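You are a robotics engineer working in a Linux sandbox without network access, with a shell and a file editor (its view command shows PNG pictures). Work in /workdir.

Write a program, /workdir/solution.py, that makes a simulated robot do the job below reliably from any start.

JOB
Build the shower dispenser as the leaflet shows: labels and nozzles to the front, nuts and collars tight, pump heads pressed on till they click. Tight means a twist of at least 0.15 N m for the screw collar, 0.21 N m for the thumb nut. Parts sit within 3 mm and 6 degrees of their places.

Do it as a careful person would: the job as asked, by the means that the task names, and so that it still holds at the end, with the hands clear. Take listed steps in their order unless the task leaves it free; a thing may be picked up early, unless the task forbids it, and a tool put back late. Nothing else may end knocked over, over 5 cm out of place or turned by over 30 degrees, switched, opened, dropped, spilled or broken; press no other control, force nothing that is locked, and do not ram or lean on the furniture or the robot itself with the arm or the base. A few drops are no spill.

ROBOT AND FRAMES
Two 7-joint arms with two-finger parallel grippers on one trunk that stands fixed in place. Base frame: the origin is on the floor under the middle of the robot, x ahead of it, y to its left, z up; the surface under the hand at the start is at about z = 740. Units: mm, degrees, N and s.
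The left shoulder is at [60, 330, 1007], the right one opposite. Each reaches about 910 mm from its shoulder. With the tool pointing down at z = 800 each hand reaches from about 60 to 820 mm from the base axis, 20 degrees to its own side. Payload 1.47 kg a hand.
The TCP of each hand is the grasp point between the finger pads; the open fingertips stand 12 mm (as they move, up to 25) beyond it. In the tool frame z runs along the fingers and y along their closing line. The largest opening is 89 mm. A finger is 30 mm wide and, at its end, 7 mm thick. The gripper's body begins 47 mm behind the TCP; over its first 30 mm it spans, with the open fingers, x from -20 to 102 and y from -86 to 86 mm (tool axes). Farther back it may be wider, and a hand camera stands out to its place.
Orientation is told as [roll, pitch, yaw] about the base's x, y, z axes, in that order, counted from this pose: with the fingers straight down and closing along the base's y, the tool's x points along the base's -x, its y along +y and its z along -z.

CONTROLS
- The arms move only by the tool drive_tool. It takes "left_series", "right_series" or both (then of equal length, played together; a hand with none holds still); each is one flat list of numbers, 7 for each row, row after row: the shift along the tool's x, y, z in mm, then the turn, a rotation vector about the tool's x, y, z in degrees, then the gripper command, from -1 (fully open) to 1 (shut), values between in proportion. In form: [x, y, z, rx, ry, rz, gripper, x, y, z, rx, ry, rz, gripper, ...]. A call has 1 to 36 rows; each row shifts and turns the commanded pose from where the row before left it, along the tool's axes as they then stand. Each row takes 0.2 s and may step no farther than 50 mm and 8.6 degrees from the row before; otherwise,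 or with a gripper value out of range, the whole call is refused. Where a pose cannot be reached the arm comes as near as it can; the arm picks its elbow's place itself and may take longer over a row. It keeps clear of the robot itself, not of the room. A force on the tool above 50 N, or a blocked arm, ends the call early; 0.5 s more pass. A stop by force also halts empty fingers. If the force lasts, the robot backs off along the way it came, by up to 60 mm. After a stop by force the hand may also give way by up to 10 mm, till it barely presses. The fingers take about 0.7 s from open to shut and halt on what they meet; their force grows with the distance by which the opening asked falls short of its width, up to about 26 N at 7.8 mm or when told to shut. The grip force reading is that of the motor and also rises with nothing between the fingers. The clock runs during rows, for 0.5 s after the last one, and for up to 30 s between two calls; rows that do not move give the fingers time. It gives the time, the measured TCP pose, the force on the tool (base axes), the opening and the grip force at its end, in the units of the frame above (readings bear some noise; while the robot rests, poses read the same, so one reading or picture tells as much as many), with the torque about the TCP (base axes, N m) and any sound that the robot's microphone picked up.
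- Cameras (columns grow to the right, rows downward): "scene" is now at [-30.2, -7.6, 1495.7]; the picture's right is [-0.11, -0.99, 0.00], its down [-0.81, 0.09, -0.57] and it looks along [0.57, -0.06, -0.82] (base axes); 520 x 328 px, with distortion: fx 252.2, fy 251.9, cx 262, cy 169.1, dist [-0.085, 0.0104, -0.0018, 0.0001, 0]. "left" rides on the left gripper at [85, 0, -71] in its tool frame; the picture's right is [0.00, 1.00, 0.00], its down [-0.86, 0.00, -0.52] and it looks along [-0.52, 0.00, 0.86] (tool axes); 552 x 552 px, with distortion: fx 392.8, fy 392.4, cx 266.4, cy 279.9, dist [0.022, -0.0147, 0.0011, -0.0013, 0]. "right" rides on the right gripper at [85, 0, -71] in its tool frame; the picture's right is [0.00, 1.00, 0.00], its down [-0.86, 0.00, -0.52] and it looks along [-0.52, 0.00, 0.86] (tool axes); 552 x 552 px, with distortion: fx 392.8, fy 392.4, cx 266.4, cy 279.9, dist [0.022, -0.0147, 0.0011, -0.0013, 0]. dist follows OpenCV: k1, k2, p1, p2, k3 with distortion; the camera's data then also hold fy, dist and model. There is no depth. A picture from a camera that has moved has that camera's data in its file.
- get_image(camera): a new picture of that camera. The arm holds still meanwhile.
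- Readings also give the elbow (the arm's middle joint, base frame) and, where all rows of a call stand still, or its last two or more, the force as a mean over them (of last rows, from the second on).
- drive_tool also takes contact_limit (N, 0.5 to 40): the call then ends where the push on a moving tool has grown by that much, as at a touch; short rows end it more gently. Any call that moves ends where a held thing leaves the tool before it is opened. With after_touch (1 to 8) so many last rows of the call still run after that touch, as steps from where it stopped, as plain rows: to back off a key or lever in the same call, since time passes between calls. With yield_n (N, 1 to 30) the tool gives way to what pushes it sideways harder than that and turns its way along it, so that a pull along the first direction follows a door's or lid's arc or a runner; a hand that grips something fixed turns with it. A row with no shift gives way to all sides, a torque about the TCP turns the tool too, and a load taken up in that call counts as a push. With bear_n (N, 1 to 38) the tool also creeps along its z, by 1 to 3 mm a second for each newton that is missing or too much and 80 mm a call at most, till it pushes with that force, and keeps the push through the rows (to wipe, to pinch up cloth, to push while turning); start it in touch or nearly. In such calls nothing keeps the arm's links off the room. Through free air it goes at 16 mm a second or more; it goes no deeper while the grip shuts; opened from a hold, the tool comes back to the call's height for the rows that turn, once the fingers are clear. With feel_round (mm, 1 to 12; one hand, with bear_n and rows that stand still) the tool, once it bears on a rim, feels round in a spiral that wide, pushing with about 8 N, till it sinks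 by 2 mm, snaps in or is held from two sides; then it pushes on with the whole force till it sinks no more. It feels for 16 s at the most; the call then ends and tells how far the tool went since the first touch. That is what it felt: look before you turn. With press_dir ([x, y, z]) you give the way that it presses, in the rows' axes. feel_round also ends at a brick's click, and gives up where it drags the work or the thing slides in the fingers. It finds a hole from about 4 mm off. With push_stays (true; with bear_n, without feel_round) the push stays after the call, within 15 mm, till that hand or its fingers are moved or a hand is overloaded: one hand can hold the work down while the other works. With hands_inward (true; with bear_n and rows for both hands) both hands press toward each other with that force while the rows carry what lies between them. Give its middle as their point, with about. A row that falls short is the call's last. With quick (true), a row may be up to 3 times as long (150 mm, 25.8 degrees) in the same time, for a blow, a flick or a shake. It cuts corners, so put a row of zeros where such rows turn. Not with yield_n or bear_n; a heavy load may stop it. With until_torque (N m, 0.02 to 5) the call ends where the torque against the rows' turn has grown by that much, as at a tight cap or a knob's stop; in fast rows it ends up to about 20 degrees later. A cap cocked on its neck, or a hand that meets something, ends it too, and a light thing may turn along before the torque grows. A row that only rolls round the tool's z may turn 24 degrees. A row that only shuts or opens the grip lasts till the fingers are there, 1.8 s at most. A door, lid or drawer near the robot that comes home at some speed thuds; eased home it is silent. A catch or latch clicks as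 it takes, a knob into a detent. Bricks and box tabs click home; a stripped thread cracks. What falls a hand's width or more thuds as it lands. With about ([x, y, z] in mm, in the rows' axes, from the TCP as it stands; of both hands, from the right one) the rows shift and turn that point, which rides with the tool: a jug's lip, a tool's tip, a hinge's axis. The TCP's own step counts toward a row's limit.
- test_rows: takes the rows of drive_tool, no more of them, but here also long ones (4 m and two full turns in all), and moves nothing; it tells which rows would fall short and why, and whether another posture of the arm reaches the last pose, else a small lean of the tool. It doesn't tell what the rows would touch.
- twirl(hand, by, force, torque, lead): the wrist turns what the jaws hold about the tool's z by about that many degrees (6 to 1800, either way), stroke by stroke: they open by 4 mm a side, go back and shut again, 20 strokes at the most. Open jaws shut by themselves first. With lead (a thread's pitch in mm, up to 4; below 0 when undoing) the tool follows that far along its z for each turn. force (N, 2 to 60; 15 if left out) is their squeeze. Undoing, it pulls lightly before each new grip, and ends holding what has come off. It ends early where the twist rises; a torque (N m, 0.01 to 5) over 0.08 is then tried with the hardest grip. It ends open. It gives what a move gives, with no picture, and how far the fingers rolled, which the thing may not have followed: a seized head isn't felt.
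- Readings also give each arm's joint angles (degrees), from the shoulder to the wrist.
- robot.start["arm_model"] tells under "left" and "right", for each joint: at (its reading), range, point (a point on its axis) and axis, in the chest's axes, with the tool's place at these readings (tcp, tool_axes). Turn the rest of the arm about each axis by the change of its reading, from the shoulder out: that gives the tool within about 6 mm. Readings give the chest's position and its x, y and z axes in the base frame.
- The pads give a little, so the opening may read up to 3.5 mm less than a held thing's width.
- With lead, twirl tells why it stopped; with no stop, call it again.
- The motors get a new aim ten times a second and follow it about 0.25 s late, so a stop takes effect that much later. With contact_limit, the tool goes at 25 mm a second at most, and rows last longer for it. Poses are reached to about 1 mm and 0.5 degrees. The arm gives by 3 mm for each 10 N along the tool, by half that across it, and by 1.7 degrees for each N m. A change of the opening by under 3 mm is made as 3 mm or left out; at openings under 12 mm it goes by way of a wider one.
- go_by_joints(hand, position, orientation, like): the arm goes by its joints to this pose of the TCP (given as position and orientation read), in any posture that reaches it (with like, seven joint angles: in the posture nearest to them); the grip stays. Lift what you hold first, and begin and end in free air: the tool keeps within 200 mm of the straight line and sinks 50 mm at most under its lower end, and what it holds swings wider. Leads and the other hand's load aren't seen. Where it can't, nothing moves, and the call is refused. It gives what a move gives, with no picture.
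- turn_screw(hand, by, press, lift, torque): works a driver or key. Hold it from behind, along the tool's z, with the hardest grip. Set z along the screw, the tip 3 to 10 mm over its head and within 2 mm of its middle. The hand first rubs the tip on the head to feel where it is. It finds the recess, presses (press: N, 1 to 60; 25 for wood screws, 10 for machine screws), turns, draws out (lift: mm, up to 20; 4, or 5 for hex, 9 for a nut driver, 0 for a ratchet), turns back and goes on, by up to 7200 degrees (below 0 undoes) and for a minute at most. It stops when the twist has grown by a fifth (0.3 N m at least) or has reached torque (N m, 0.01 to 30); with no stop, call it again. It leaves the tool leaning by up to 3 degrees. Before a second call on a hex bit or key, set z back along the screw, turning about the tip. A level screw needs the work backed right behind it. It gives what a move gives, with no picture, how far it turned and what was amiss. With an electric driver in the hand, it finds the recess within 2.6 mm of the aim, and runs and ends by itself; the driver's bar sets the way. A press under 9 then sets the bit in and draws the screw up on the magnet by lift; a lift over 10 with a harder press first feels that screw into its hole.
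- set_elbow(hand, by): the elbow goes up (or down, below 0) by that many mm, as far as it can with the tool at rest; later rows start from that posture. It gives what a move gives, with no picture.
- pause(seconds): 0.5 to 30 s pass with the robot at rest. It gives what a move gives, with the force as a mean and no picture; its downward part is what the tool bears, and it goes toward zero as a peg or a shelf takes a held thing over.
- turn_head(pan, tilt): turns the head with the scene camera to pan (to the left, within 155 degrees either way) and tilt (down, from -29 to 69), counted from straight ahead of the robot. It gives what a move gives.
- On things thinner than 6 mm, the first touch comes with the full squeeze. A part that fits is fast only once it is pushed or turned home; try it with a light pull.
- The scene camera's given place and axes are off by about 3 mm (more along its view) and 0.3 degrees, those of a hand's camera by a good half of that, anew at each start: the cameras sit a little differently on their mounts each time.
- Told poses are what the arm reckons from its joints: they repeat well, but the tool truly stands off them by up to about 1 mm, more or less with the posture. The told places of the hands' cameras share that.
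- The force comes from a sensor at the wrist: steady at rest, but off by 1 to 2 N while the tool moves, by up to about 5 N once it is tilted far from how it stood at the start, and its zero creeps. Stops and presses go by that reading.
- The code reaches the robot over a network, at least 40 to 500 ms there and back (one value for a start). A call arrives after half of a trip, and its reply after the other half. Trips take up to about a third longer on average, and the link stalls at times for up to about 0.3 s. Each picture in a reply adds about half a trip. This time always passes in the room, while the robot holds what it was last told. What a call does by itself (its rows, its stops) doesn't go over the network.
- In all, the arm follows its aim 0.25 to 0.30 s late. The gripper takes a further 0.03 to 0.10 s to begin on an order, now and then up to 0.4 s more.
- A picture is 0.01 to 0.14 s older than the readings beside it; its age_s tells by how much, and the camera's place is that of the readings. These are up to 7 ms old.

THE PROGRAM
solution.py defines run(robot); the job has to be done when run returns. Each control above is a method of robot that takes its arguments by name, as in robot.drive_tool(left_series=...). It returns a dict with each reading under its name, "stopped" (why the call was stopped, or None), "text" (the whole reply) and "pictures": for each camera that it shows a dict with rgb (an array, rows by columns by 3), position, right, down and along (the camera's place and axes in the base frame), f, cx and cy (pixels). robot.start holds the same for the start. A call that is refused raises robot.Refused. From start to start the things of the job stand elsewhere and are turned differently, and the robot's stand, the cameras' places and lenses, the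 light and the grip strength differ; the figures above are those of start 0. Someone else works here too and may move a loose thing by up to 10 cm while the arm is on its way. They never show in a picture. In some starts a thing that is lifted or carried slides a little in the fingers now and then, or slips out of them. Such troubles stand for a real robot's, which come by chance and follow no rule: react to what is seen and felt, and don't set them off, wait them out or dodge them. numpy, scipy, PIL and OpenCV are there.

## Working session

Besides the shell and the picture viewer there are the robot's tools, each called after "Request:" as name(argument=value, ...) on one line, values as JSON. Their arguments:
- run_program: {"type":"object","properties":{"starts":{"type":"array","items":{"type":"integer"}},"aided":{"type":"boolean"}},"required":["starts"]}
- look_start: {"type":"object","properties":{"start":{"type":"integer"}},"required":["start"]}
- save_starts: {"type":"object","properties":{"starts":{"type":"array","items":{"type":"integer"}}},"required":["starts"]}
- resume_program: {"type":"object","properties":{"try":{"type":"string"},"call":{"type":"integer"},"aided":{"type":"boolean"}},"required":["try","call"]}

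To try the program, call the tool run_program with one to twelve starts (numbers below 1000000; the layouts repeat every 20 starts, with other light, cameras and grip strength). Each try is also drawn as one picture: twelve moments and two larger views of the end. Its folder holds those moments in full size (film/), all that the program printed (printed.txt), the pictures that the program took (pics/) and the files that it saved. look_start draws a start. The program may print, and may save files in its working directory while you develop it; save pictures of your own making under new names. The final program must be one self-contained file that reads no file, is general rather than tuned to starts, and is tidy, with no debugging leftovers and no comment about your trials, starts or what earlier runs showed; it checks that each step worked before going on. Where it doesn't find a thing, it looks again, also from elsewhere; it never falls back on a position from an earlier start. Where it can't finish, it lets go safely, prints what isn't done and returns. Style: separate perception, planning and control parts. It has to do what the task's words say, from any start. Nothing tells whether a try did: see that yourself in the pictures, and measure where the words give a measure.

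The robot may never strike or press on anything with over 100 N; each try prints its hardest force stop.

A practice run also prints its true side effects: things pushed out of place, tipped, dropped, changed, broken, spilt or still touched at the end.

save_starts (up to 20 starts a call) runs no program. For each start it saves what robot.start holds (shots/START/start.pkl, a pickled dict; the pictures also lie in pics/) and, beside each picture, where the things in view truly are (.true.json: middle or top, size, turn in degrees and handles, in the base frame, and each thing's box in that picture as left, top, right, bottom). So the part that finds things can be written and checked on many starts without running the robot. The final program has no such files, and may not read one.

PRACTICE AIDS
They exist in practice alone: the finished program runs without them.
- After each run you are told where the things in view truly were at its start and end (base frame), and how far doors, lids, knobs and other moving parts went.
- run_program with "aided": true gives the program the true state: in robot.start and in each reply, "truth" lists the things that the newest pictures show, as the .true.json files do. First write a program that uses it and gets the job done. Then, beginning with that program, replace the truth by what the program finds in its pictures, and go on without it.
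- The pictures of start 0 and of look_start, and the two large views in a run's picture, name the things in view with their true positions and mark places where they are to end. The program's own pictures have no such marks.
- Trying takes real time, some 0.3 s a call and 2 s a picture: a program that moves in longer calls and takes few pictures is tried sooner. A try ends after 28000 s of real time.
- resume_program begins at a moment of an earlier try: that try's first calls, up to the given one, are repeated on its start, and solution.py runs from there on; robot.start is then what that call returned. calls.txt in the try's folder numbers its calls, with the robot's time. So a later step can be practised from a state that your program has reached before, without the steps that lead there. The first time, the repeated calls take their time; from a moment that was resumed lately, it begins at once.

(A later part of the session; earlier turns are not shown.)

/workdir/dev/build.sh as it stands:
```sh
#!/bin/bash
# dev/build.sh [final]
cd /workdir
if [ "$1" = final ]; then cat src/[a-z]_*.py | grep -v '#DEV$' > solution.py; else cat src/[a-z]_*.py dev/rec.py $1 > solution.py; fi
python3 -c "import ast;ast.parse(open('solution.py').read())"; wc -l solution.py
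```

```bash
cd /workdir; dev/build.sh final >/dev/null; t() { awk -v a=$2 -v b=$3 '($1>=a && $1<=b)' runs/038_start$1/trace.txt | cut -c1-${4:-170}; }; for k in "53 N" "blocked"; do n=$(grep -n "$k" runs/038_start9/trace.txt | head -1 | cut -d: -f1); sed -n "$((n-9)),$((n+2))p" runs/038_start9/trace.txt | cut -c1-230; echo; done; echo ==12; n=$(grep -n "does not go in" runs/038_start12/trace.txt | head -1 | cut -d: -f1); grep -E "INJECT|RELAY|PLAN|PRINT" runs/038_start12/trace.txt | cut -c1-130 | head -9;  sed -n "$((n-36)),$((n-14))p" runs/038_start12/trace.txt | cut -c1-130
```

```text
390 label [None, np.float64(1.0), None, None]
391 PLAN blue bottle left 1.5 [275.7,64.7,801.] 0.0 tilt 0.0
396 sight 0.70 0.69 175 [1.3,-0.2,-1.2,0.,0.,0.4]
399 sight 0.65 0.68 179 [0.3,0.1,-0.9,0.,0.,-0.5]
406 sight 0.60 0.56 179 [0.6,0.,-1.,0.,0.,-0.2]
408 width 46.0 [0.4,-0.4,0.1,-0.1,0.,-0.4]
410 gripped 0.62 [1.4,0.,-0.8] [0.8,0.1,0.,0.,0.,0.]
411 route [[276, 65, 863], [279, -2, 863], [296, -7, 863], [331, -17, 883], [382, -31, 883], [400, -36, 893], [521, -69, 893], [521, -69, 886]]
413 PRINT Trouble: the left arm stopped in row 15 (left hand): the held thing left the tool; the commanded pose is now the measured one.
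423 PRINT Trouble: the left arm stopped in row 3 (left hand): the force on the tool passed its limit at 53 N (the readings are from after the stop); the commanded pose is now the measured one.
482 seek blue bottle 80.1 [302.,120.,763.] 90.0
506 identify blue bottle [(75, 89, 763), (75, 89, 763), (39, 89, 763), (19, 89, 763)] [(76, 89, 763), (76, 89, 763), (46, 89, 764)]

1619 confirm 0.82 101 [0.1,-0.2,0.1,0.,0.,1.]
1622 STEP head of the green bottle True
1623 RELAY pump head right 16.7 [434.7,106.7,749.2] 180.0 [313.,38.,758.5] 180.0
1628 sight 0.70 0.70 107 [0.6,0.7,-1.3,0.,0.,5.9]
1634 sight 0.71 0.70 105 [0.4,-0.2,-1.7,0.,0.,0.3]
1641 sight 0.70 0.72 104 [0.3,-0.2,-1.2,0.,0.,0.5]
1643 width 43.1 [0.1,0.3,-0.1,0.,0.1,0.1]
1645 gripped 0.73 [0.2,-0.2,-0.3] [-0.2,0.2,0.,0.,0.,0.1]
1646 route [[418, 110, 800], [410, 102, 810], [313, 16, 810], [313, 16, 791]]
1648 PRINT Trouble: the right arm stopped in row 20 (right hand): the arm was blocked (forearm on something outside); the commanded pose is now the measured one.
1717 survey 23 []
1718 RELAY pump head left 26.2 [434.,107.1,749.3] 179.7 [297.8,41.,760.9] 100.0

==12
68 PLAN orange bottle left 5.3 [225.5,242.,801.] 0.0 tilt 15.0
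113 PLAN green bottle left 1.8 [416.5,547.3,801.] 0.0 tilt 0.0
138 INJECT green bottle 24 28 [399.1,51.3,803.4] 64.0
139 PRINT Trouble: injected.
247 RELAY pump head right 4.0 [538.2,-78.9,749.2] 0.0 [357.,-172.,740.] 0.0
252 PRINT Trouble: the pump head is no longer where it was.
370 RELAY green bottle left 13.4 [360.3,147.3,763.] 90.0 [500.,435.,742.6] 6.7
594 PLAN green bottle left 2.0 [499.4,436.2,823.] 0.0 tilt 0.0
688 PRINT Trouble: the green bottle does not go in.
628 held 0.47 0.50 113 [0.1,0.7,1.3,0.,0.,-0.1] [0.1,0.,0.6] [0.2,-0.6,0.1]
628 built 0.63 514 [0.,-0.2,-0.1,0.,0.,0.]
629 touch h=21.9 [-0.1,0.5] [0.5,0.4,-2.9] 
630 touch h=21.9 [0.2,0.1] [0.6,0.4,-3.2] 
631 felt None
631 touch h=22.0 [1.6,1.] [-1.6,1.7,4.8] 
635 held 0.48 0.50 113 [0.,0.7,0.7,0.,0.,0.] [0.,0.1,0.] [0.4,0.7,0.4]
635 built 0.52 470 [0.,-0.2,-0.1,0.,0.,0.]
640 touch h=22.0 [-1.2,3.1] [0.6,0.7,-3.1] 
641 touch h=22.0 [-1.,3.3] [0.3,0.6,-0.6] 
642 felt None
642 touch h=22.0 [1.3,4.4] [0.3,1.7,4.1] 
647 held 0.50 0.51 114 [0.1,1.1,1.1,0.,0.,0.] [0.,0.1,0.] [0.4,1.7,0.2]
647 built 0.56 451 [0.,-0.1,-0.6,0.,0.,0.]
652 touch h=21.7 [-1.,-3.] [1.,0.4,-2.3] 
653 touch h=21.8 [-1.2,-3.3] [0.3,0.6,-3.1] 
654 felt None
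654 touch h=21.8 [1.3,-2.7] [-0.4,2.4,3.3] 
660 held 0.50 0.49 115 [0.,1.,1.2,0.,0.,0.] [0.,0.1,0.2] [-0.1,0.3,0.]
660 built 0.53 464 [0.,-0.1,-0.3,0.,0.,0.]
662 touch h=21.9 [-1.3,1.4] [0.1,0.6,-1.7] 
663 touch h=21.8 [-1.5,2.2] [0.5,0.4,-3.2] 
664 felt None
```

```bash
cd /workdir; n=$(grep -n "insert is no longer" runs/038_start5/trace.txt | head -1 | cut -d: -f1); sed -n "$((n-7)),\$p" runs/038_start5/trace.txt | grep -E "insert|sight|INJECT" | cut -c1-170 | head -34; for s in 7 9 16; do echo == $s; n=$(grep -n "insert is no longer" runs/038_start$s/trace.txt | head -1 | cut -d: -f1); sed -n "$((n-7)),$((n+1))p" runs/038_start$s/trace.txt | cut -c1-170; done
```

```text
1070 seek pump insert 151.9 [554.7,-354.2,815.5] 0.0
1094 identify pump insert [(54, 0, 815), (54, 0, 815), (13, 84, 748), (9, 84, 748)] [(54, 0, 815), (54, 0, 815), (15, 87, 749)]
1095 PLAN insert of the green bottle right 2.0 [554.9,-353.9,815.5] 0.0 tilt 0.0
1101 sight 0.00 0.00 0 [1.5,0.6,-3.3,0.,0.,0.]
1101 PRINT Trouble: the pump insert is no longer where it was.
1161 seek pump insert 144.4 [554.6,-354.1,815.5] 0.0
1185 identify pump insert [(54, 0, 815), (54, 0, 815), (13, 84, 748), (8, 84, 748)] [(53, 0, 815), (52, 0, 815), (14, 86, 749)]
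1186 PLAN insert of the green bottle right 3.0 [554.9,-353.9,815.5] 0.0 tilt 0.0
1191 sight 0.79 0.72 68 [-0.1,-0.2,0.2,0.,0.,0.]
1197 sight 0.00 0.00 0 [1.3,-0.7,-3.,0.,0.,0.]
1197 PRINT Trouble: the pump insert is no longer where it was.
1256 seek pump insert 147.7 [554.6,-354.1,815.5] 0.0
1280 identify pump insert [(54, 0, 815), (53, 0, 815), (12, 84, 748), (10, 84, 748)] [(53, 0, 815), (53, 0, 815), (13, 86, 749)]
1281 PLAN insert of the green bottle right 3.0 [554.9,-353.9,815.5] 0.0 tilt 0.0
1286 sight 0.00 0.00 0 [1.1,-0.7,-2.5,0.,0.,0.]
1286 PRINT Trouble: the pump insert is no longer where it was.
1345 seek pump insert 143.5 [554.7,-354.3,815.5] 0.0
1369 identify pump insert [(49, 0, 815), (48, 0, 815), (12, 84, 748), (8, 84, 748)] [(50, 0, 815), (49, 0, 815), (21, 93, 753)]
1370 PLAN insert of the green bottle right 3.1 [554.9,-353.9,815.5] 0.0 tilt 0.0
1376 sight 0.00 0.00 0 [1.9,0.5,-3.2,0.,0.,0.]
1376 PRINT Trouble: the pump insert is no longer where it was.
1436 seek pump insert 141.8 [554.6,-353.9,815.5] 0.0
1460 identify pump insert [(53, 0, 815), (53, 0, 815), (13, 84, 748), (9, 84, 748)] [(55, 0, 815), (55, 0, 815), (15, 86, 749)]
1461 PLAN insert of the green bottle right 3.1 [554.9,-353.9,815.5] 0.0 tilt 0.0
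1467 sight 0.61 0.67 67 [-0.2,0.1,0.3,0.,0.,0.]
1473 sight 0.00 0.00 0 [1.8,0.6,-2.8,0.,0.,0.]
1473 PRINT Trouble: the pump insert is no longer where it was.
1533 seek pump insert 143.1 [554.5,-354.,815.5] 0.0
1557 identify pump insert [(50, 0, 815), (50, 0, 815), (13, 84, 748), (10, 84, 748)] [(51, 0, 815), (51, 0, 815), (12, 86, 749)]
1558 PLAN insert of the green bottle right 2.7 [554.9,-353.9,815.5] 0.0 tilt -15.0
1564 sight 0.60 0.62 102 [-1.3,-0.2,0.3,0.,0.,0.]
1569 sight 0.70 0.70 100 [-0.1,-0.1,0.6,0.,0.,0.]
1575 sight 0.74 1.00 37 [1.4,0.5,-0.6,0.,0.,0.]
1600 STEP insert of the green bottle True
== 7
684 PRINT Trouble: injected.
743 seek pump insert 138.6 [532.9,-339.9,815.5] 0.0
767 identify pump insert [(54, 0, 815), (54, 0, 815), (4, 84, 852), (4, 84, 852)] [(52, 0, 815), (52, 0, 815), (3, 83, 854)]
767 survey 23 []
768 PLAN insert of the green bottle right 0.9 [533.1,-340.,815.5] 0.0 tilt 0.0
774 sight 0.76 0.75 67 [0.1,0.6,-0.2,0.,0.,0.]
780 sight 0.00 0.00 0 [1.7,0.8,-2.6,0.,0.,0.]
780 PRINT Trouble: the pump insert is no longer where it was.
840 seek pump insert 146.1 [532.8,-339.8,815.5] 0.0
== 9
1003 built 0.66 1806 [-0.2,0.1,1.,0.,0.,0.]
1003 on 0.83 209 [0.1,-0.1,-0.9] [-0.1,-0.1]
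1005 touch h=-0.2 [1.,-0.5] [-1.3,1.4,-0.7] 
1009 confirm 0.84 105 [0.4,-0.5,-0.4,0.,0.,0.]
1012 STEP insert of the green bottle True
1013 PLAN insert of the blue bottle right 0.1 [579.2,-404.6,815.5] 0.0 tilt 0.0
1019 sight 0.12 0.12 105 [-1.7,-2.2,-0.5,0.,0.,0.]
1019 PRINT Trouble: the pump insert is no longer where it was.
1079 seek pump insert 76.5 [535.9,-263.8,748.6] 84.5
== 16
657 built 0.62 1472 [0.,0.,0.2,0.,0.,0.1]
657 on 0.93 203 [0.3,0.,-0.9] [0.1,0.]
659 touch h=7.8 [-0.4,-0.6] [-0.4,0.9,0.6] 
663 confirm 0.85 105 [0.3,-0.5,-0.5,0.,0.,0.]
666 STEP insert of the orange bottle True
667 PLAN insert of the green bottle right 0.1 [655.7,-487.9,815.5] 0.0 tilt 0.0
672 sight 0.10 0.10 105 [-1.2,-0.1,0.2,0.,0.,0.]
672 PRINT Trouble: the pump insert is no longer where it was.
732 seek pump insert 137.1 [749.,-427.7,815.5] 0.0
```

```bash
cd /workdir; wc -l src/*.py; ls runs | tail -5; cat dev/build.sh
```

```text
   216 src/a_geometry.py
   303 src/b_models.py
   623 src/c_perception.py
   378 src/d_planning.py
   157 src/e_control.py
   495 src/f_job.py
  2172 total
038_start16
038_start2
038_start5
038_start7
038_start9
#!/bin/bash
# dev/build.sh [final]
cd /workdir
if [ "$1" = final ]; then cat src/[a-z]_*.py | grep -v '#DEV$' > solution.py; else cat src/[a-z]_*.py dev/rec.py $1 > solution.py; fi
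python3 -c "import ast;ast.parse(open('solution.py').read())"; wc -l solution.py
```

```bash
cd /workdir; cat src/a_geometry.py src/b_models.py
```

```text
"""Builds the shower dispenser of the leaflet with two arms and their hand cameras.

The parts of this file: geometry, the models of the things and of the hand, perception, planning,
control, and the job itself. Lengths are in mm, angles in degrees, poses are 4x4 frames.
"""
import collections
import copy
import functools
import itertools
from dataclasses import dataclass, field, replace

import cv2
import numpy as np
from numpy.linalg import inv, norm
from scipy.spatial import ConvexHull, cKDTree
from scipy.spatial.transform import Rotation

TABLE = 740.0
SIDE = {"left": 1, "right": -1}


class Trouble(Exception):
    """A step did not go as it should."""


# ======================================================================================
# Geometry
# ======================================================================================

def frame(position=(0, 0, 0), turn=(0, 0, 0)):
    """The pose at a position, turned by a rotation vector."""
    pose = np.eye(4)
    pose[:3, :3] = Rotation.from_rotvec(turn, degrees=True).as_matrix()
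    pose[:3, 3] = position
    return pose


def tool_frame(position, roll=0.0, pitch=0.0, yaw=0.0):
    """The tool's pose, counted as the robot counts it."""
    pose = frame(position)
    turned = Rotation.from_euler("xyz", (roll, pitch, yaw), degrees=True).as_matrix()
    pose[:3, :3] = turned @ np.diag([-1.0, 1.0, -1.0])
    return pose


def apply(pose, points):
    return np.asarray(points, float) @ pose[:3, :3].T + pose[:3, 3]


def raised(pose, by):
    return frame((0, 0, by)) @ pose


def at_level(pose, level):
    return raised(pose, level - pose[2, 3])


def turn_of(pose):
    return Rotation.from_matrix(pose[:3, :3]).as_rotvec(degrees=True)


def heading(vector):
    return float(np.degrees(np.arctan2(vector[1], vector[0])))


def wrapped(angle, period=360.0):
    return (angle + period / 2) % period - period / 2


def unit(vectors):
    return vectors / (norm(vectors, axis=-1, keepdims=True) + 1e-12)


def grid(*spans):
    return np.array(list(itertools.product(*spans)), float)


def gap_between(a, b):
    """The distance and the angle between two poses."""
    return norm(a[:3, 3] - b[:3, 3]), norm(turn_of(inv(a) @ b))


def line(start, end, outward, polarity=0, step=2.0):
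    """Rows of (point, tangent, outward, polarity) along an edge. Polarity 1: brighter outward."""
    start, end = np.array(start, float), np.array(end, float)
    count = max(2, int(norm(end - start) / step))
    along = (np.arange(count)[:, None] + 0.5) / count
    rest = np.tile([*unit(end - start), *outward, polarity], (count, 1))
    return np.c_[start + along * (end - start), rest]


def ring(radius, centre, polarity=0, count=20):
    """Edge rows round a level circle."""
    angle = np.arange(count) * 2 * np.pi / count
    out = np.c_[np.cos(angle), np.sin(angle), np.zeros(count)]
    return np.c_[out * radius + centre, np.cross((0, 0, 1), out), out, np.full(count, polarity)]


class Hull:
    """A convex body, given by its corners."""

    def __init__(self, corners):
        self.corners = np.array(corners, float)
        self.planes = np.unique(ConvexHull(self.corners).equations.round(4), axis=0)
        self.low, self.high = self.corners.min(0), self.corners.max(0)

    def distance(self, points):
        """How far the points are outside the body (never too much); below zero inside."""
        return (points @ self.planes[:, :3].T + self.planes[:, 3]).max(1)

    def hides(self, eye, points, margin):
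        """Which of the points the body, grown by the margin, hides from the eye."""
        start = self.planes[:, :3] @ eye + self.planes[:, 3] - margin
        slope = (points - eye) @ self.planes[:, :3].T
        crossing = -start / np.where(np.abs(slope) < 1e-9, 1e-9, slope)
        enters = np.where(slope <= -1e-9, crossing, 0).max(1)
        leaves = np.where(slope > -1e-9, crossing, 1).min(1)
        return np.maximum(enters, 0) < np.minimum(leaves, 1)


class Solid(Hull):
    """A rounded rectangle (or a circle) drawn upward through levels of (inset, z)."""

    def __init__(self, half, radius, levels, tone, at=None, creases=(), step=2.5):
        self.radius, self.tone, self.creases, self.step = radius, tone, creases, step
        self.levels = np.array(levels, float)
        self.at = np.eye(4) if at is None else at
        self.inner = np.array([half[0] - radius, half[1] - radius, 0.0])
        self.core, self.out = self.outline(step)
        core, out = self.outline(max(radius / 3, 3.0), corners_only=True)
        rims = [core + (radius - inset) * out + (0, 0, z) for inset, z in self.levels]
        super().__init__(apply(self.at, np.vstack(rims)))
        self.skin, self.normals = self.surface()

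    def outline(self, step, corners_only=False):
        """Points of the inner rectangle and the directions out to the outline, in order."""
        core, out = [], []
        count = int(np.clip(np.pi / 2 * self.radius / step, 3, 10))
        signs = np.array([(1, 1, 0), (-1, 1, 0), (-1, -1, 0), (1, -1, 0), (1, 1, 0)])
        for k in range(4):
            corner, onward = signs[k] * self.inner, (signs[k + 1] - signs[k]) * self.inner
            angles = (k + np.arange(count + 1) / count) * np.pi / 2
            directions = np.c_[np.cos(angles), np.sin(angles), 0 * angles]
            core += [corner] * count
            out += list(directions[:-1])
            if norm(onward) > 0:
                pieces = 1 if corners_only else int(np.ceil(norm(onward) / step))
                core += [corner + onward * i / pieces for i in range(pieces)]
                out += [directions[-1]] * pieces
        return np.array(core), np.array(out)

    def face_normals(self, out):
        """The normals of the bottom, of each band and of the top, for each outline point."""
        bands = [unit(out * dz + (0, 0, inset)) for inset, dz in np.diff(self.levels, axis=0)]
        return [np.tile((0, 0, -1.0), (len(out), 1)), *bands, np.tile((0, 0, 1.0), (len(out), 1))]

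    def surface(self):
        """Points all over the surface, with their normals."""
        step = max(self.step, 3.5)
        core, out = self.outline(step)
        faces, points, normals = self.face_normals(out), [], []
        for low, high, normal in zip(self.levels, self.levels[1:], faces[1:]):
            for inset, z in np.linspace(low, high, int(np.ceil((high[1] - low[1]) / step)) + 1):
                points.append(core + (self.radius - inset) * out + (0, 0, z))
                normals.append(normal)
        for (inset, z), normal in ((self.levels[0], faces[0]), (self.levels[-1], faces[-1])):
            spans = [np.linspace(-h, h, int(2 * h / step) + 3) for h in self.inner[:2] + self.radius - inset]
            face = grid(*spans, [z])
            beyond = norm(np.maximum(np.abs(face) - self.inner, 0)[:, :2], axis=1)
            points.append(face[beyond <= max(self.radius - inset - 0.5, 0)])
            normals.append(np.tile(normal[0], (len(points[-1]), 1)))
        return apply(self.at, np.vstack(points)), np.vstack(normals) @ self.at[:3, :3].T

    def edges(self, eye):
        """Edge rows of the silhouette, and of the sharp rims, as the eye sees them."""
        eye = apply(inv(self.at), eye)
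        faces, rows = self.face_normals(self.out), [np.zeros((0, 10))]
        tangent = np.cross((0, 0, 1), self.out)
        rims = [self.core + (self.radius - inset) * self.out + (0, 0, z) for inset, z in self.levels]
        for k, rim in enumerate(rims):
            below, above = [((eye - rim) * faces[j]).sum(1) > 0 for j in (k, k + 1)]
            is_sharp = k in self.creases and abs(unit(eye - rim.mean(0))[2]) > 0.3
            shown = (below | above) if is_sharp else (below != above)
            rows.append(np.c_[rim, tangent, faces[k] + faces[k + 1], np.zeros(len(rim))][shown])
            if k + 1 == len(rims) or self.levels[k + 1, 1] - self.levels[k, 1] < 3:
                continue
            facing = ((eye - rim) * faces[k + 1]).sum(1)
            for i in np.flatnonzero((facing > 0) != (np.roll(facing, 1) > 0)):
                share = facing[i] / (facing[i] - facing[i - 1])
                out = unit(self.out[i] + share * (self.out[i - 1] - self.out[i]))
                core = self.core[i] + share * (self.core[i - 1] - self.core[i])
                ends = [core + (self.radius - inset) * out + (0, 0, z) for inset, z in self.levels[k:k + 2]]
                rows.append(line(*ends, out, step=self.step))
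        return moved_edges(self.at, np.vstack(rows))


def moved_edges(pose, rows):
    turn = pose[:3, :3].T
    return np.c_[apply(pose, rows[:, :3]), rows[:, 3:6] @ turn, rows[:, 6:9] @ turn, rows[:, 9]]


def cylinder(radius, low, high, tone, bevel=(0, 0), **options):
    levels = [(bevel[0], low), (0, low + bevel[0]), (0, high - bevel[1]), (bevel[1], high)]
    levels = [level for i, level in enumerate(levels) if i == 0 or level != levels[i - 1]]
    options.setdefault("step", 1.5)
    return Solid((radius, radius), radius, levels, tone, **options)


def block(x, y, z, tone, radius=1.0, **options):
    """A box with rounded upright edges, given by its spans."""
    at = options.pop("at", np.eye(4)) @ frame((np.mean(x), np.mean(y), 0))
    return Solid((np.ptp(x) / 2, np.ptp(y) / 2), radius, [(0, z[0]), (0, z[1])], tone, at, **options)


def box(x, y, z):
    return Hull(grid(x, y, z))


# ======================================================================================
# Models of the hand and of the things
# ======================================================================================

CAMERA_MOUNT = np.array([[0, -0.856357, -0.516384, 85], [1, 0, 0, 0], [0, -0.516384, 0.856357, -71], [0, 0, 0, 1]])
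WIDEST = 88.9


def tip_reach(opening):
    """How far the fingertips stand beyond the TCP: they swing on links."""
    return np.sqrt(55 ** 2 - (35.465 - (WIDEST - opening) / 2) ** 2) - 30.14


@functools.lru_cache(maxsize=None)
def finger_hulls(opening):
    """The pads and links of both fingers, in the tool's frame."""
    tip, y = tip_reach(opening), opening / 2
    knuckle_y = np.interp(opening, (0, 26, 44, 89), (53, 66, 73, 88))
    knuckle_z = -np.interp(opening, (0, 26, 44, 89), (37, 43, 48, 67))
    link = [(y + 1, tip - 38), (y + 15, tip - 32), (y + 20, tip - 40), (knuckle_y, knuckle_z),
            (knuckle_y - 8, knuckle_z - 14), (8, -50), (40, -80)]
    hulls = []
    for side in (1, -1):
        hulls += [box((-15, 15), (side * y, side * (y + 7)), (tip - 11, tip)),
                  box((-15, 15), (side * y, side * (y + 15)), (tip - 40, tip - 10.5)),
                  Hull([(x, side * ly, lz) for x in (-11, 11) for ly, lz in link])]
    return hulls


BODY_HULLS = [Hull([(x, y, z) for y in (-54, 54) for x, z in
                    ((-22, -46), (32, -46), (-38, -90), (38, -90), (-42, -160), (42, -160))]),
              box((-58, -30), (-18, 18), (-120, -80)),
              box((70, 113), (-18, 18), (-100, -62)),
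              box((30, 113), (-14, 14), (-165, -95)),
              box((-50, 50), (-50, 50), (-300, -160))]


def finger_edges():
    """The outline of the fully open fingers, as the hand's camera sees it."""
    y, tip = WIDEST / 2, 10.9
    rows = np.vstack([line((-14.6, y, -15), (-14.6, y, 7), (-1, 0, 0), 1, 1),
                      line((-10, y, tip), (10, y, tip), (0, 0, 1), 1, 1),
                      line((15, y + 3, tip), (15, y + 6, tip), (0, 0, 1), 1, 0.5),
                      line((15.42, y + 7.34, 0), (15.42, y + 7.34, 8), (0, 1, 0), 1, 1),
                      line((15.42, y + 8.19, -17), (15.42, y + 8.19, -7), (0, 1, 0), 1, 1)])
    return np.vstack([rows, rows * [1, -1, 1, 1, -1, 1, 1, -1, 1, 1]])


# A thing's frame has its origin under its middle, z up and -x to its front, as it stands in the
# dispenser. The base's frame has its origin on the table under the middle pocket.

@dataclass(eq=False)
class Grasp:
    hold: np.ndarray    # the tool's pose in the thing's frame
    width: float
    cost: float         # how much worse it is than the best way to hold the thing
    firm: bool = True   # whether it will do for fitting the thing, and not just for moving it


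@dataclass(eq=False)
class Rest:
    """A way for a thing to rest on something level."""
    heights: tuple          # where level cuts show it best
    turns: float            # the range of headings that look different from afar
    turn: tuple = (0, 0)    # how it is tipped: about its x, then about the level y
    slack: float = 0.0      # let go leaning by this much, it still ends so; zero if it is never put so
    above: float = 0.0      # how far above the surface it lies
    pose: np.ndarray = None


@dataclass
class Label:
    """Print on a thing's front."""
    printed: np.ndarray     # points on it
    bare: np.ndarray        # points beside it
    axis: tuple             # quarter turns about this axis leave the thing's shape about the same
    contrast: float         # at least this much of the thing's colour is missing on the print


@dataclass(eq=False)
class Kind:
    name: str
    solids: list
    rests: list                                  # the handiest first
    marks: list = field(default_factory=list)    # (edge rows, normal) of the holes in its faces
    grasps: list = field(default_factory=list)
    period: float = 360.0                        # it fits just as well after this turn
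    label: Label = None
    swings: bool = False                         # it is held by thin edges, and turns easily between the pads

    def __post_init__(self):
        self.skin = np.vstack([solid.skin for solid in self.solids])
        self.corners = np.vstack([solid.corners for solid in self.solids])
        self.flesh = np.vstack([solid.skin - solid.normals * min(3, (solid.high - solid.low).min() / 2)
                                for solid in self.solids])[::2]
        self.tone = self.solids[0].tone
        self.centre = (self.skin.min(0) + self.skin.max(0)) / 2
        self.radius = norm(self.skin - self.centre, axis=1).max()
        self.grasps = sorted(filter(self.allows, self.grasps), key=lambda grasp: grasp.cost)
        self.alike = [frame(turn=(0, 0, yaw)) for yaw in np.arange(0, 360, self.period)]
        for rest in self.rests:
            tipped = frame(turn=(0, rest.turn[1], 0)) @ frame(turn=(rest.turn[0], 0, 0)) @ frame(-self.centre)
            rest.pose = raised(tipped, rest.above - apply(tipped, self.corners)[:, 2].min())

    def allows(self, grasp):
        """Whether the hand touches the thing with both of its pads, and with nothing else."""
        points = apply(inv(grasp.hold), self.skin)
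        between = points[(np.abs(points[:, 0]) < 14.5) & (points[:, 2] < tip_reach(grasp.width) - 0.5), 1]
        if not len(between) or min(between.max(), -between.min()) < grasp.width / 2 - 1:
            return False
        return all(hull.distance(points).min() > 0 for hull in finger_hulls(round(grasp.width + 1.5)) + BODY_HULLS)


@dataclass(eq=False)
class Thing:
    kind: Kind
    pose: np.ndarray
    front_known: bool = False

    @property
    def centre(self):
        return apply(self.pose, self.kind.centre)

    @property
    def foot(self):
        return apply(self.pose, self.kind.corners)[:, 2].min()

    @property
    def lean(self):
        return np.degrees(np.arccos(np.clip(self.pose[2, 2], -1, 1)))


UP, DOWN = (0, 0, 1), (0, 0, -1)
ROUND = 15.0
COLOURS = {"orange": 68.0, "green": 0.0, "blue": -68.0}    # each product's y on the base
POSTS = (122.0, -122.0)


def both_ways(*values):
    return sorted({sign * value for value in values for sign in (1, -1)})


TILTS = both_ways(0, 15, 30, 45, 55)
FALLEN = {"tilts": both_ways(70, 90, 110, 125, 135, 147, 160) + [180], "shifts": both_ways(0, 5, 9, 12), "firm": False}


def grasps(width, contact, depths, yaws=(0,), tilts=TILTS, shifts=(0, -5, 5, -9, 9), cost=0.0, firm=True):
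    """Grasps with the pads on a point: tilted about it, shifted along their width, reaching a depth past it."""
    found = []
    for depth, yaw, tilt, shift in itertools.product(depths, yaws, tilts, shifts):
        hold = tool_frame(contact, 0, tilt, yaw) @ frame((shift, 0, depth - tip_reach(width)))
        total = cost + min(abs(tilt), 55) / 8 + abs(shift) / 3 + (max(depths) - depth) / 1.5
        found.append(Grasp(hold, width, total, firm))
    return found


def base_kind():
    solids = [block((-66.3, 42), (-144, 144), (0, 22), "dark", 5, step=5),
              block((37.5, 41), (-133.5, 133.5), (22, 68), "other", step=5)]
    edges = []
    for y in POSTS:
        solids += [cylinder(7, 22, 106.5, "other", at=frame((0, y, 0)), step=3),
                   cylinder(3, 106.5, 126, "other", at=frame((0, y, 0)))]
        edges.append(ring(3.9, (-49.5, np.sign(y) * 129, 22.8), -1, 12))
    for y in COLOURS.values():
        edges += [line((-50.5, y - 20, 22), (-50.5, y + 20, 22), (-1, 0, 0), 1, 3),
                  line((-45.5, y - 20, 21.3), (-45.5, y + 20, 21.3), (1, 0, 0), 1, 3)]
        for side in (-1, 1):
            edges += [line((-49.5, y + side * 21.75, 22), (-46.5, y + side * 21.75, 22), (0, side, 0), 1, 1),
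                      line((-18, y + side * 23.8, 21.5), (18, y + side * 23.8, 21.5), (0, side, 0), 1, 4)]
    return Kind("base", solids, [Rest((12,), 50)], [(np.vstack(edges), UP)])


def leaflet_kind():
    board = block((0, 3), (-210, 210), (0, 302), "paper", at=frame((0, 0, 1.5), (0, 30, 0)), step=8)
    foot = block((-3, 188), (-210, 210), (0, 2), "other", step=14)
    return Kind("leaflet", [board, foot], [Rest((1,), 70)])


def bottle_kind(colour):
    body = Solid((23, 23), 4, [(1, 0), (0, 1), (0, 96.5), (3.5, 100)], colour, step=3)
    neck = cylinder(12, 100, 122, colour, (0, 0.7), step=2)
    rests = [Rest((5, 94), 90, slack=8), Rest((23, 40), 360, (0, 90), 5)]
    label = Label(grid([-23], np.linspace(-13, 13, 7), np.linspace(53, 83, 7)),
                  grid([-23], np.linspace(-16, 16, 7), (30, 36, 42, 92, 94)), UP, 0.8)
    holds = (grasps(46, (0, 0, 86), (10,), (0, 90, 180, 270), shifts=(0, -7, 7))
             + grasps(46, (0, 0, 52), (8,), (0, 90, 180, 270), (90, -90), (0, -25, 25), firm=False))
    return Kind(colour + " bottle", [body, neck], rests, [(ring(6.6, (0, 0, 122), 1), UP)], holds, label=label)


def bar_kind():
    holes = [ring(13.5, (0, y, 5), 0, 28) for y in COLOURS.values()] + [ring(3.8, (0, y, 5), 0, 12) for y in POSTS]
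    holds = (grasps(40, (0, 0, 2.5), (6.5, 1.6), (90,), (0,), (0,))
             + grasps(40, (0, 0, 2.5), (1.6,), (90,), both_ways(10), both_ways(9), 6))
    return Kind("locking bar", [block((-20, 20), (-137, 137), (0, 5), "pale", 5, step=4)],
                [Rest((14,), 180, above=11.8), Rest((3,), 180, slack=1)], [(np.vstack(holes), UP)], holds, 180)


def nut_kind():
    solids = [cylinder(13.8, 4, 14, "brass", (0.3, 0.3)), cylinder(7, 0, 4, "brass", creases=(0,))]
    rests = [Rest((10,), 0, slack=25), Rest((14,), 180, (0, 90), 8), Rest((6,), 0, (0, 180), 5)]
    marks = [(ring(3.3, (0, 0, 14), 1, 12), UP), (ring(3.3, (0, 0, 0), 1, 12), DOWN)]
    holds = grasps(27.4, (0, 0, 9), (4.5, 3)) + grasps(27.4, (0, 0, 8), (6, 4, 2), **FALLEN)
    return Kind("thumb nut", solids, rests, marks, holds, ROUND)


def insert_kind():
    solids = [cylinder(11.5, 93.5, 95, "pale"), cylinder(7, 95, 108.5, "pale", (0, 1.2)),
              cylinder(4, 108.5, 128, "pale", (0, 0.7), creases=(2,)), cylinder(6, 62, 93.5, "pale"),
              cylinder(2.5, 0, 62, "pale")]
    holds = grasps(8, (0, 0, 120), (8.5, 6, 4)) + grasps(12, (0, 0, 75), (5,), tilts=both_ways(70, 90, 110), firm=False)
    return Kind("pump insert", solids, [Rest((6, 12), 360, (0, 84.5), 6)], [], holds, ROUND)


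def collar_kind():
    rests = [Rest((12,), 0, slack=25), Rest((16,), 180, (0, 90), 12), Rest((12,), 0, (0, 180), 5)]
    marks = [(ring(7.6, (0, 0, 16)), UP), (ring(12.7, (0, 0, 0)), DOWN)]
    holds = grasps(32.5, (0, 0, 9), (5,)) + grasps(32.5, (0, 0, 7), (6, 4), **FALLEN)
    return Kind("screw collar", [cylinder(16.3, 0, 16, "dark", (0.3, 0.7))], rests, marks, holds, ROUND)


def head_kind():
    nozzle = frame((0, 0, 13.4), (0, -90, 0))
    spout = nozzle @ frame((0, 0, 26), (0, -28, 0))
    solids = [cylinder(11, 0, 18.5, "chrome", (0, 2), creases=(1, 2)),
              cylinder(3.3, 11, 27, "chrome", at=nozzle), cylinder(3.1, 0, 7, "chrome", at=spout)]
    rests = [Rest((13, 18), 360, slack=33), *(Rest((9, 19), 360, (side, -14), 10) for side in (90, -90)),
             Rest((19,), 360, (0, 90), 18), Rest((8, 18), 360, (180, 0), 5)]
    holds = (grasps(22, (0, 0, 9.5), (6, 4), (0, 180))
             + grasps(22, (0, 0, 9.5), (6, 4), (-15, 15, 165, 195), TILTS[1:-1], cost=1.5)
             + grasps(22, (0, 0, 7), (6, 3), (0, 180), **FALLEN)
             + grasps(6.6, (-27, 0, 12), (4,), (0, 180), [*TILTS[1:-1], 180], (0, -4, 4), 9, False)
             + grasps(44.6, (-11.3, 0, 12.8), (4.4,), (90, 270), both_ways(0, 20, 40, 180), both_ways(0, 5, 9), 10, False))
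    for side in (1, -1):
        holds += grasps(43.7, (-12.25, -side * 3.75, 12.5), (3.2, 2.3), (90 - side * 14, 270 - side * 14),
                        both_ways(60, 75, 90, 105, 120), both_ways(0, 6, 11.5, 12.6), 4, False)
    return Kind("pump head", solids, rests, [(ring(4.2, (0, 0, 0), 1, 12), DOWN)], holds)


def tag_kind(colour):
    plate = Solid((1.8, 21), 1, [(0.5, 0), (0, 0.5), (0, 39.7), (0.15, 39.9)], colour, creases=(2, 3), step=2)
    across = np.linspace(-15, 15, 21)
    label = Label(grid([-2], across, (26, 27, 28, 29)), grid([-2], across, (20, 21, 34, 35)), (1, 0, 0), 0.25)
    holds = (grasps(42, (0, 0, 34), (7, 4), (0,), (-40, -32, -25, 35, 45, 55), (0, -5, 5))
             + grasps(42, (-0.9, 0, 38), (0,), (0,), (75, 67, 58), (-15,), 2)
             + grasps(42, (-0.9, 0, 20), (0,), (0,), (90,), both_ways(0, 12, 24), 8, False)
             + grasps(42, (0, 0, 20), (4,), (0,), (30, 50, 70, 110), both_ways(0, 8, 16), 8, False))
    for quarter, width in enumerate((42, 40, 42, 40)):
        about_middle = frame((0, 0, 20), (90 * quarter, 0, 0))
        moving = grasps(width, (0, 0, 14), (7,), (0,), both_ways(20, 45, 65), (0,), 9, False)
        for height in (17, 5, -8):
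            moving += grasps(width, (-0.9, 0, height), (0,), (0,), (70, 58, 45), (-15,), 9, False)
        holds += [replace(grasp, hold=about_middle @ grasp.hold) for grasp in moving]
    rests = [Rest((2,), 90, (0, 90), 40), Rest((8, 33), 180)]
    return Kind(colour + " tag", [plate], rests, [], holds, 180, label, swings=True)


BASE, LEAFLET, BAR = base_kind(), leaflet_kind(), bar_kind()
NUT, INSERT, COLLAR, HEAD = nut_kind(), insert_kind(), collar_kind(), head_kind()
BOTTLES = {colour: bottle_kind(colour) for colour in COLOURS}
TAGS = {colour: tag_kind(colour) for colour in COLOURS}
STAND = Kind("stand of the inserts", [block((-27, 27), (-79, 79), (0, 104), "wood", 2, step=5)],
             [Rest((5, 98), 180)])
RACK = Kind("rack of the tags", [block((-18, 18), (-87, 87), (0, 19), "wood", 2, step=4)], [Rest((10,), 180)])
BAR_REST = Kind("rest of the bar", [block((-25, 25), (y - 5, y + 5), (0, 11.5), "wood", step=3) for y in (-96.5, 96.5)]
                + [block((-6, 6), (-91, 91), (0, 3), "wood", step=3)], [])
HOLDERS = {INSERT: (STAND, 11.5), **{tag: (RACK, 5.0) for tag in TAGS.values()}}    # with the height in them
HOLDER_PLACES = (-55.0, 0.0, 55.0)
STOCK = {**dict.fromkeys([BASE, LEAFLET, STAND, RACK, *BOTTLES.values()], 1), INSERT: 3,
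         **dict.fromkeys([*TAGS.values(), BAR], 1), NUT: 2, COLLAR: 3, HEAD: 3}             # the large things first


@dataclass(eq=False)
class Step:
    """One part's place in the dispenser."""
    name: str
    kind: Kind
    seat: tuple             # in the base's frame
    entry: float            # this far above its seat, the part first meets what it goes on
    loose: float = 0.0      # this far above its seat, it is let go, screwed or pressed
    on: "Step" = None       # the part that it is centred on, if not the base
    lead: float = 0.0       # the pitch of its thread
    torque: float = 0.0
    clicks: bool = False
    slack: float = 4.0      # it has gone in if it is less than this above where it is let go
    part: Thing = None      # the part, once it is in place


def leaflet_steps():
    """The steps of the leaflet, in their order."""
    bottles = [Step(f"{c} bottle", BOTTLES[c], (0, y, 6), 16, slack=6) for c, y in COLOURS.items()]
    bar = Step("locking bar", BAR, (0, 0, 106.5), 21.5, 6)
    nuts = [Step(f"{side} thumb nut", NUT, (0, y, 111.5), 14.5, 6.3, lead=1.0, torque=0.3)
            for side, y in zip(SIDE, POSTS)]
    inserts = [Step(f"insert of the {b.name}", INSERT, (0, b.seat[1], 34.5), 93.5, on=b, slack=14) for b in bottles]
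    collars = [Step(f"collar of the {b.name}", COLLAR, (0, b.seat[1], 117), 45.5, 5.8, b, 3.0, 0.22, slack=2.2)
               for b in bottles]
    heads = [Step(f"head of the {b.name}", HEAD, (0, b.seat[1], 154), 8.5, on=insert, clicks=True)
             for b, insert in zip(bottles, inserts)]
    tags = [Step(f"{c} tag", TAGS[c], (-48, y, 6), 16, 5) for c, y in COLOURS.items()]
    return [*bottles, bar, *nuts, *inserts, *collars, *heads, *tags]
```

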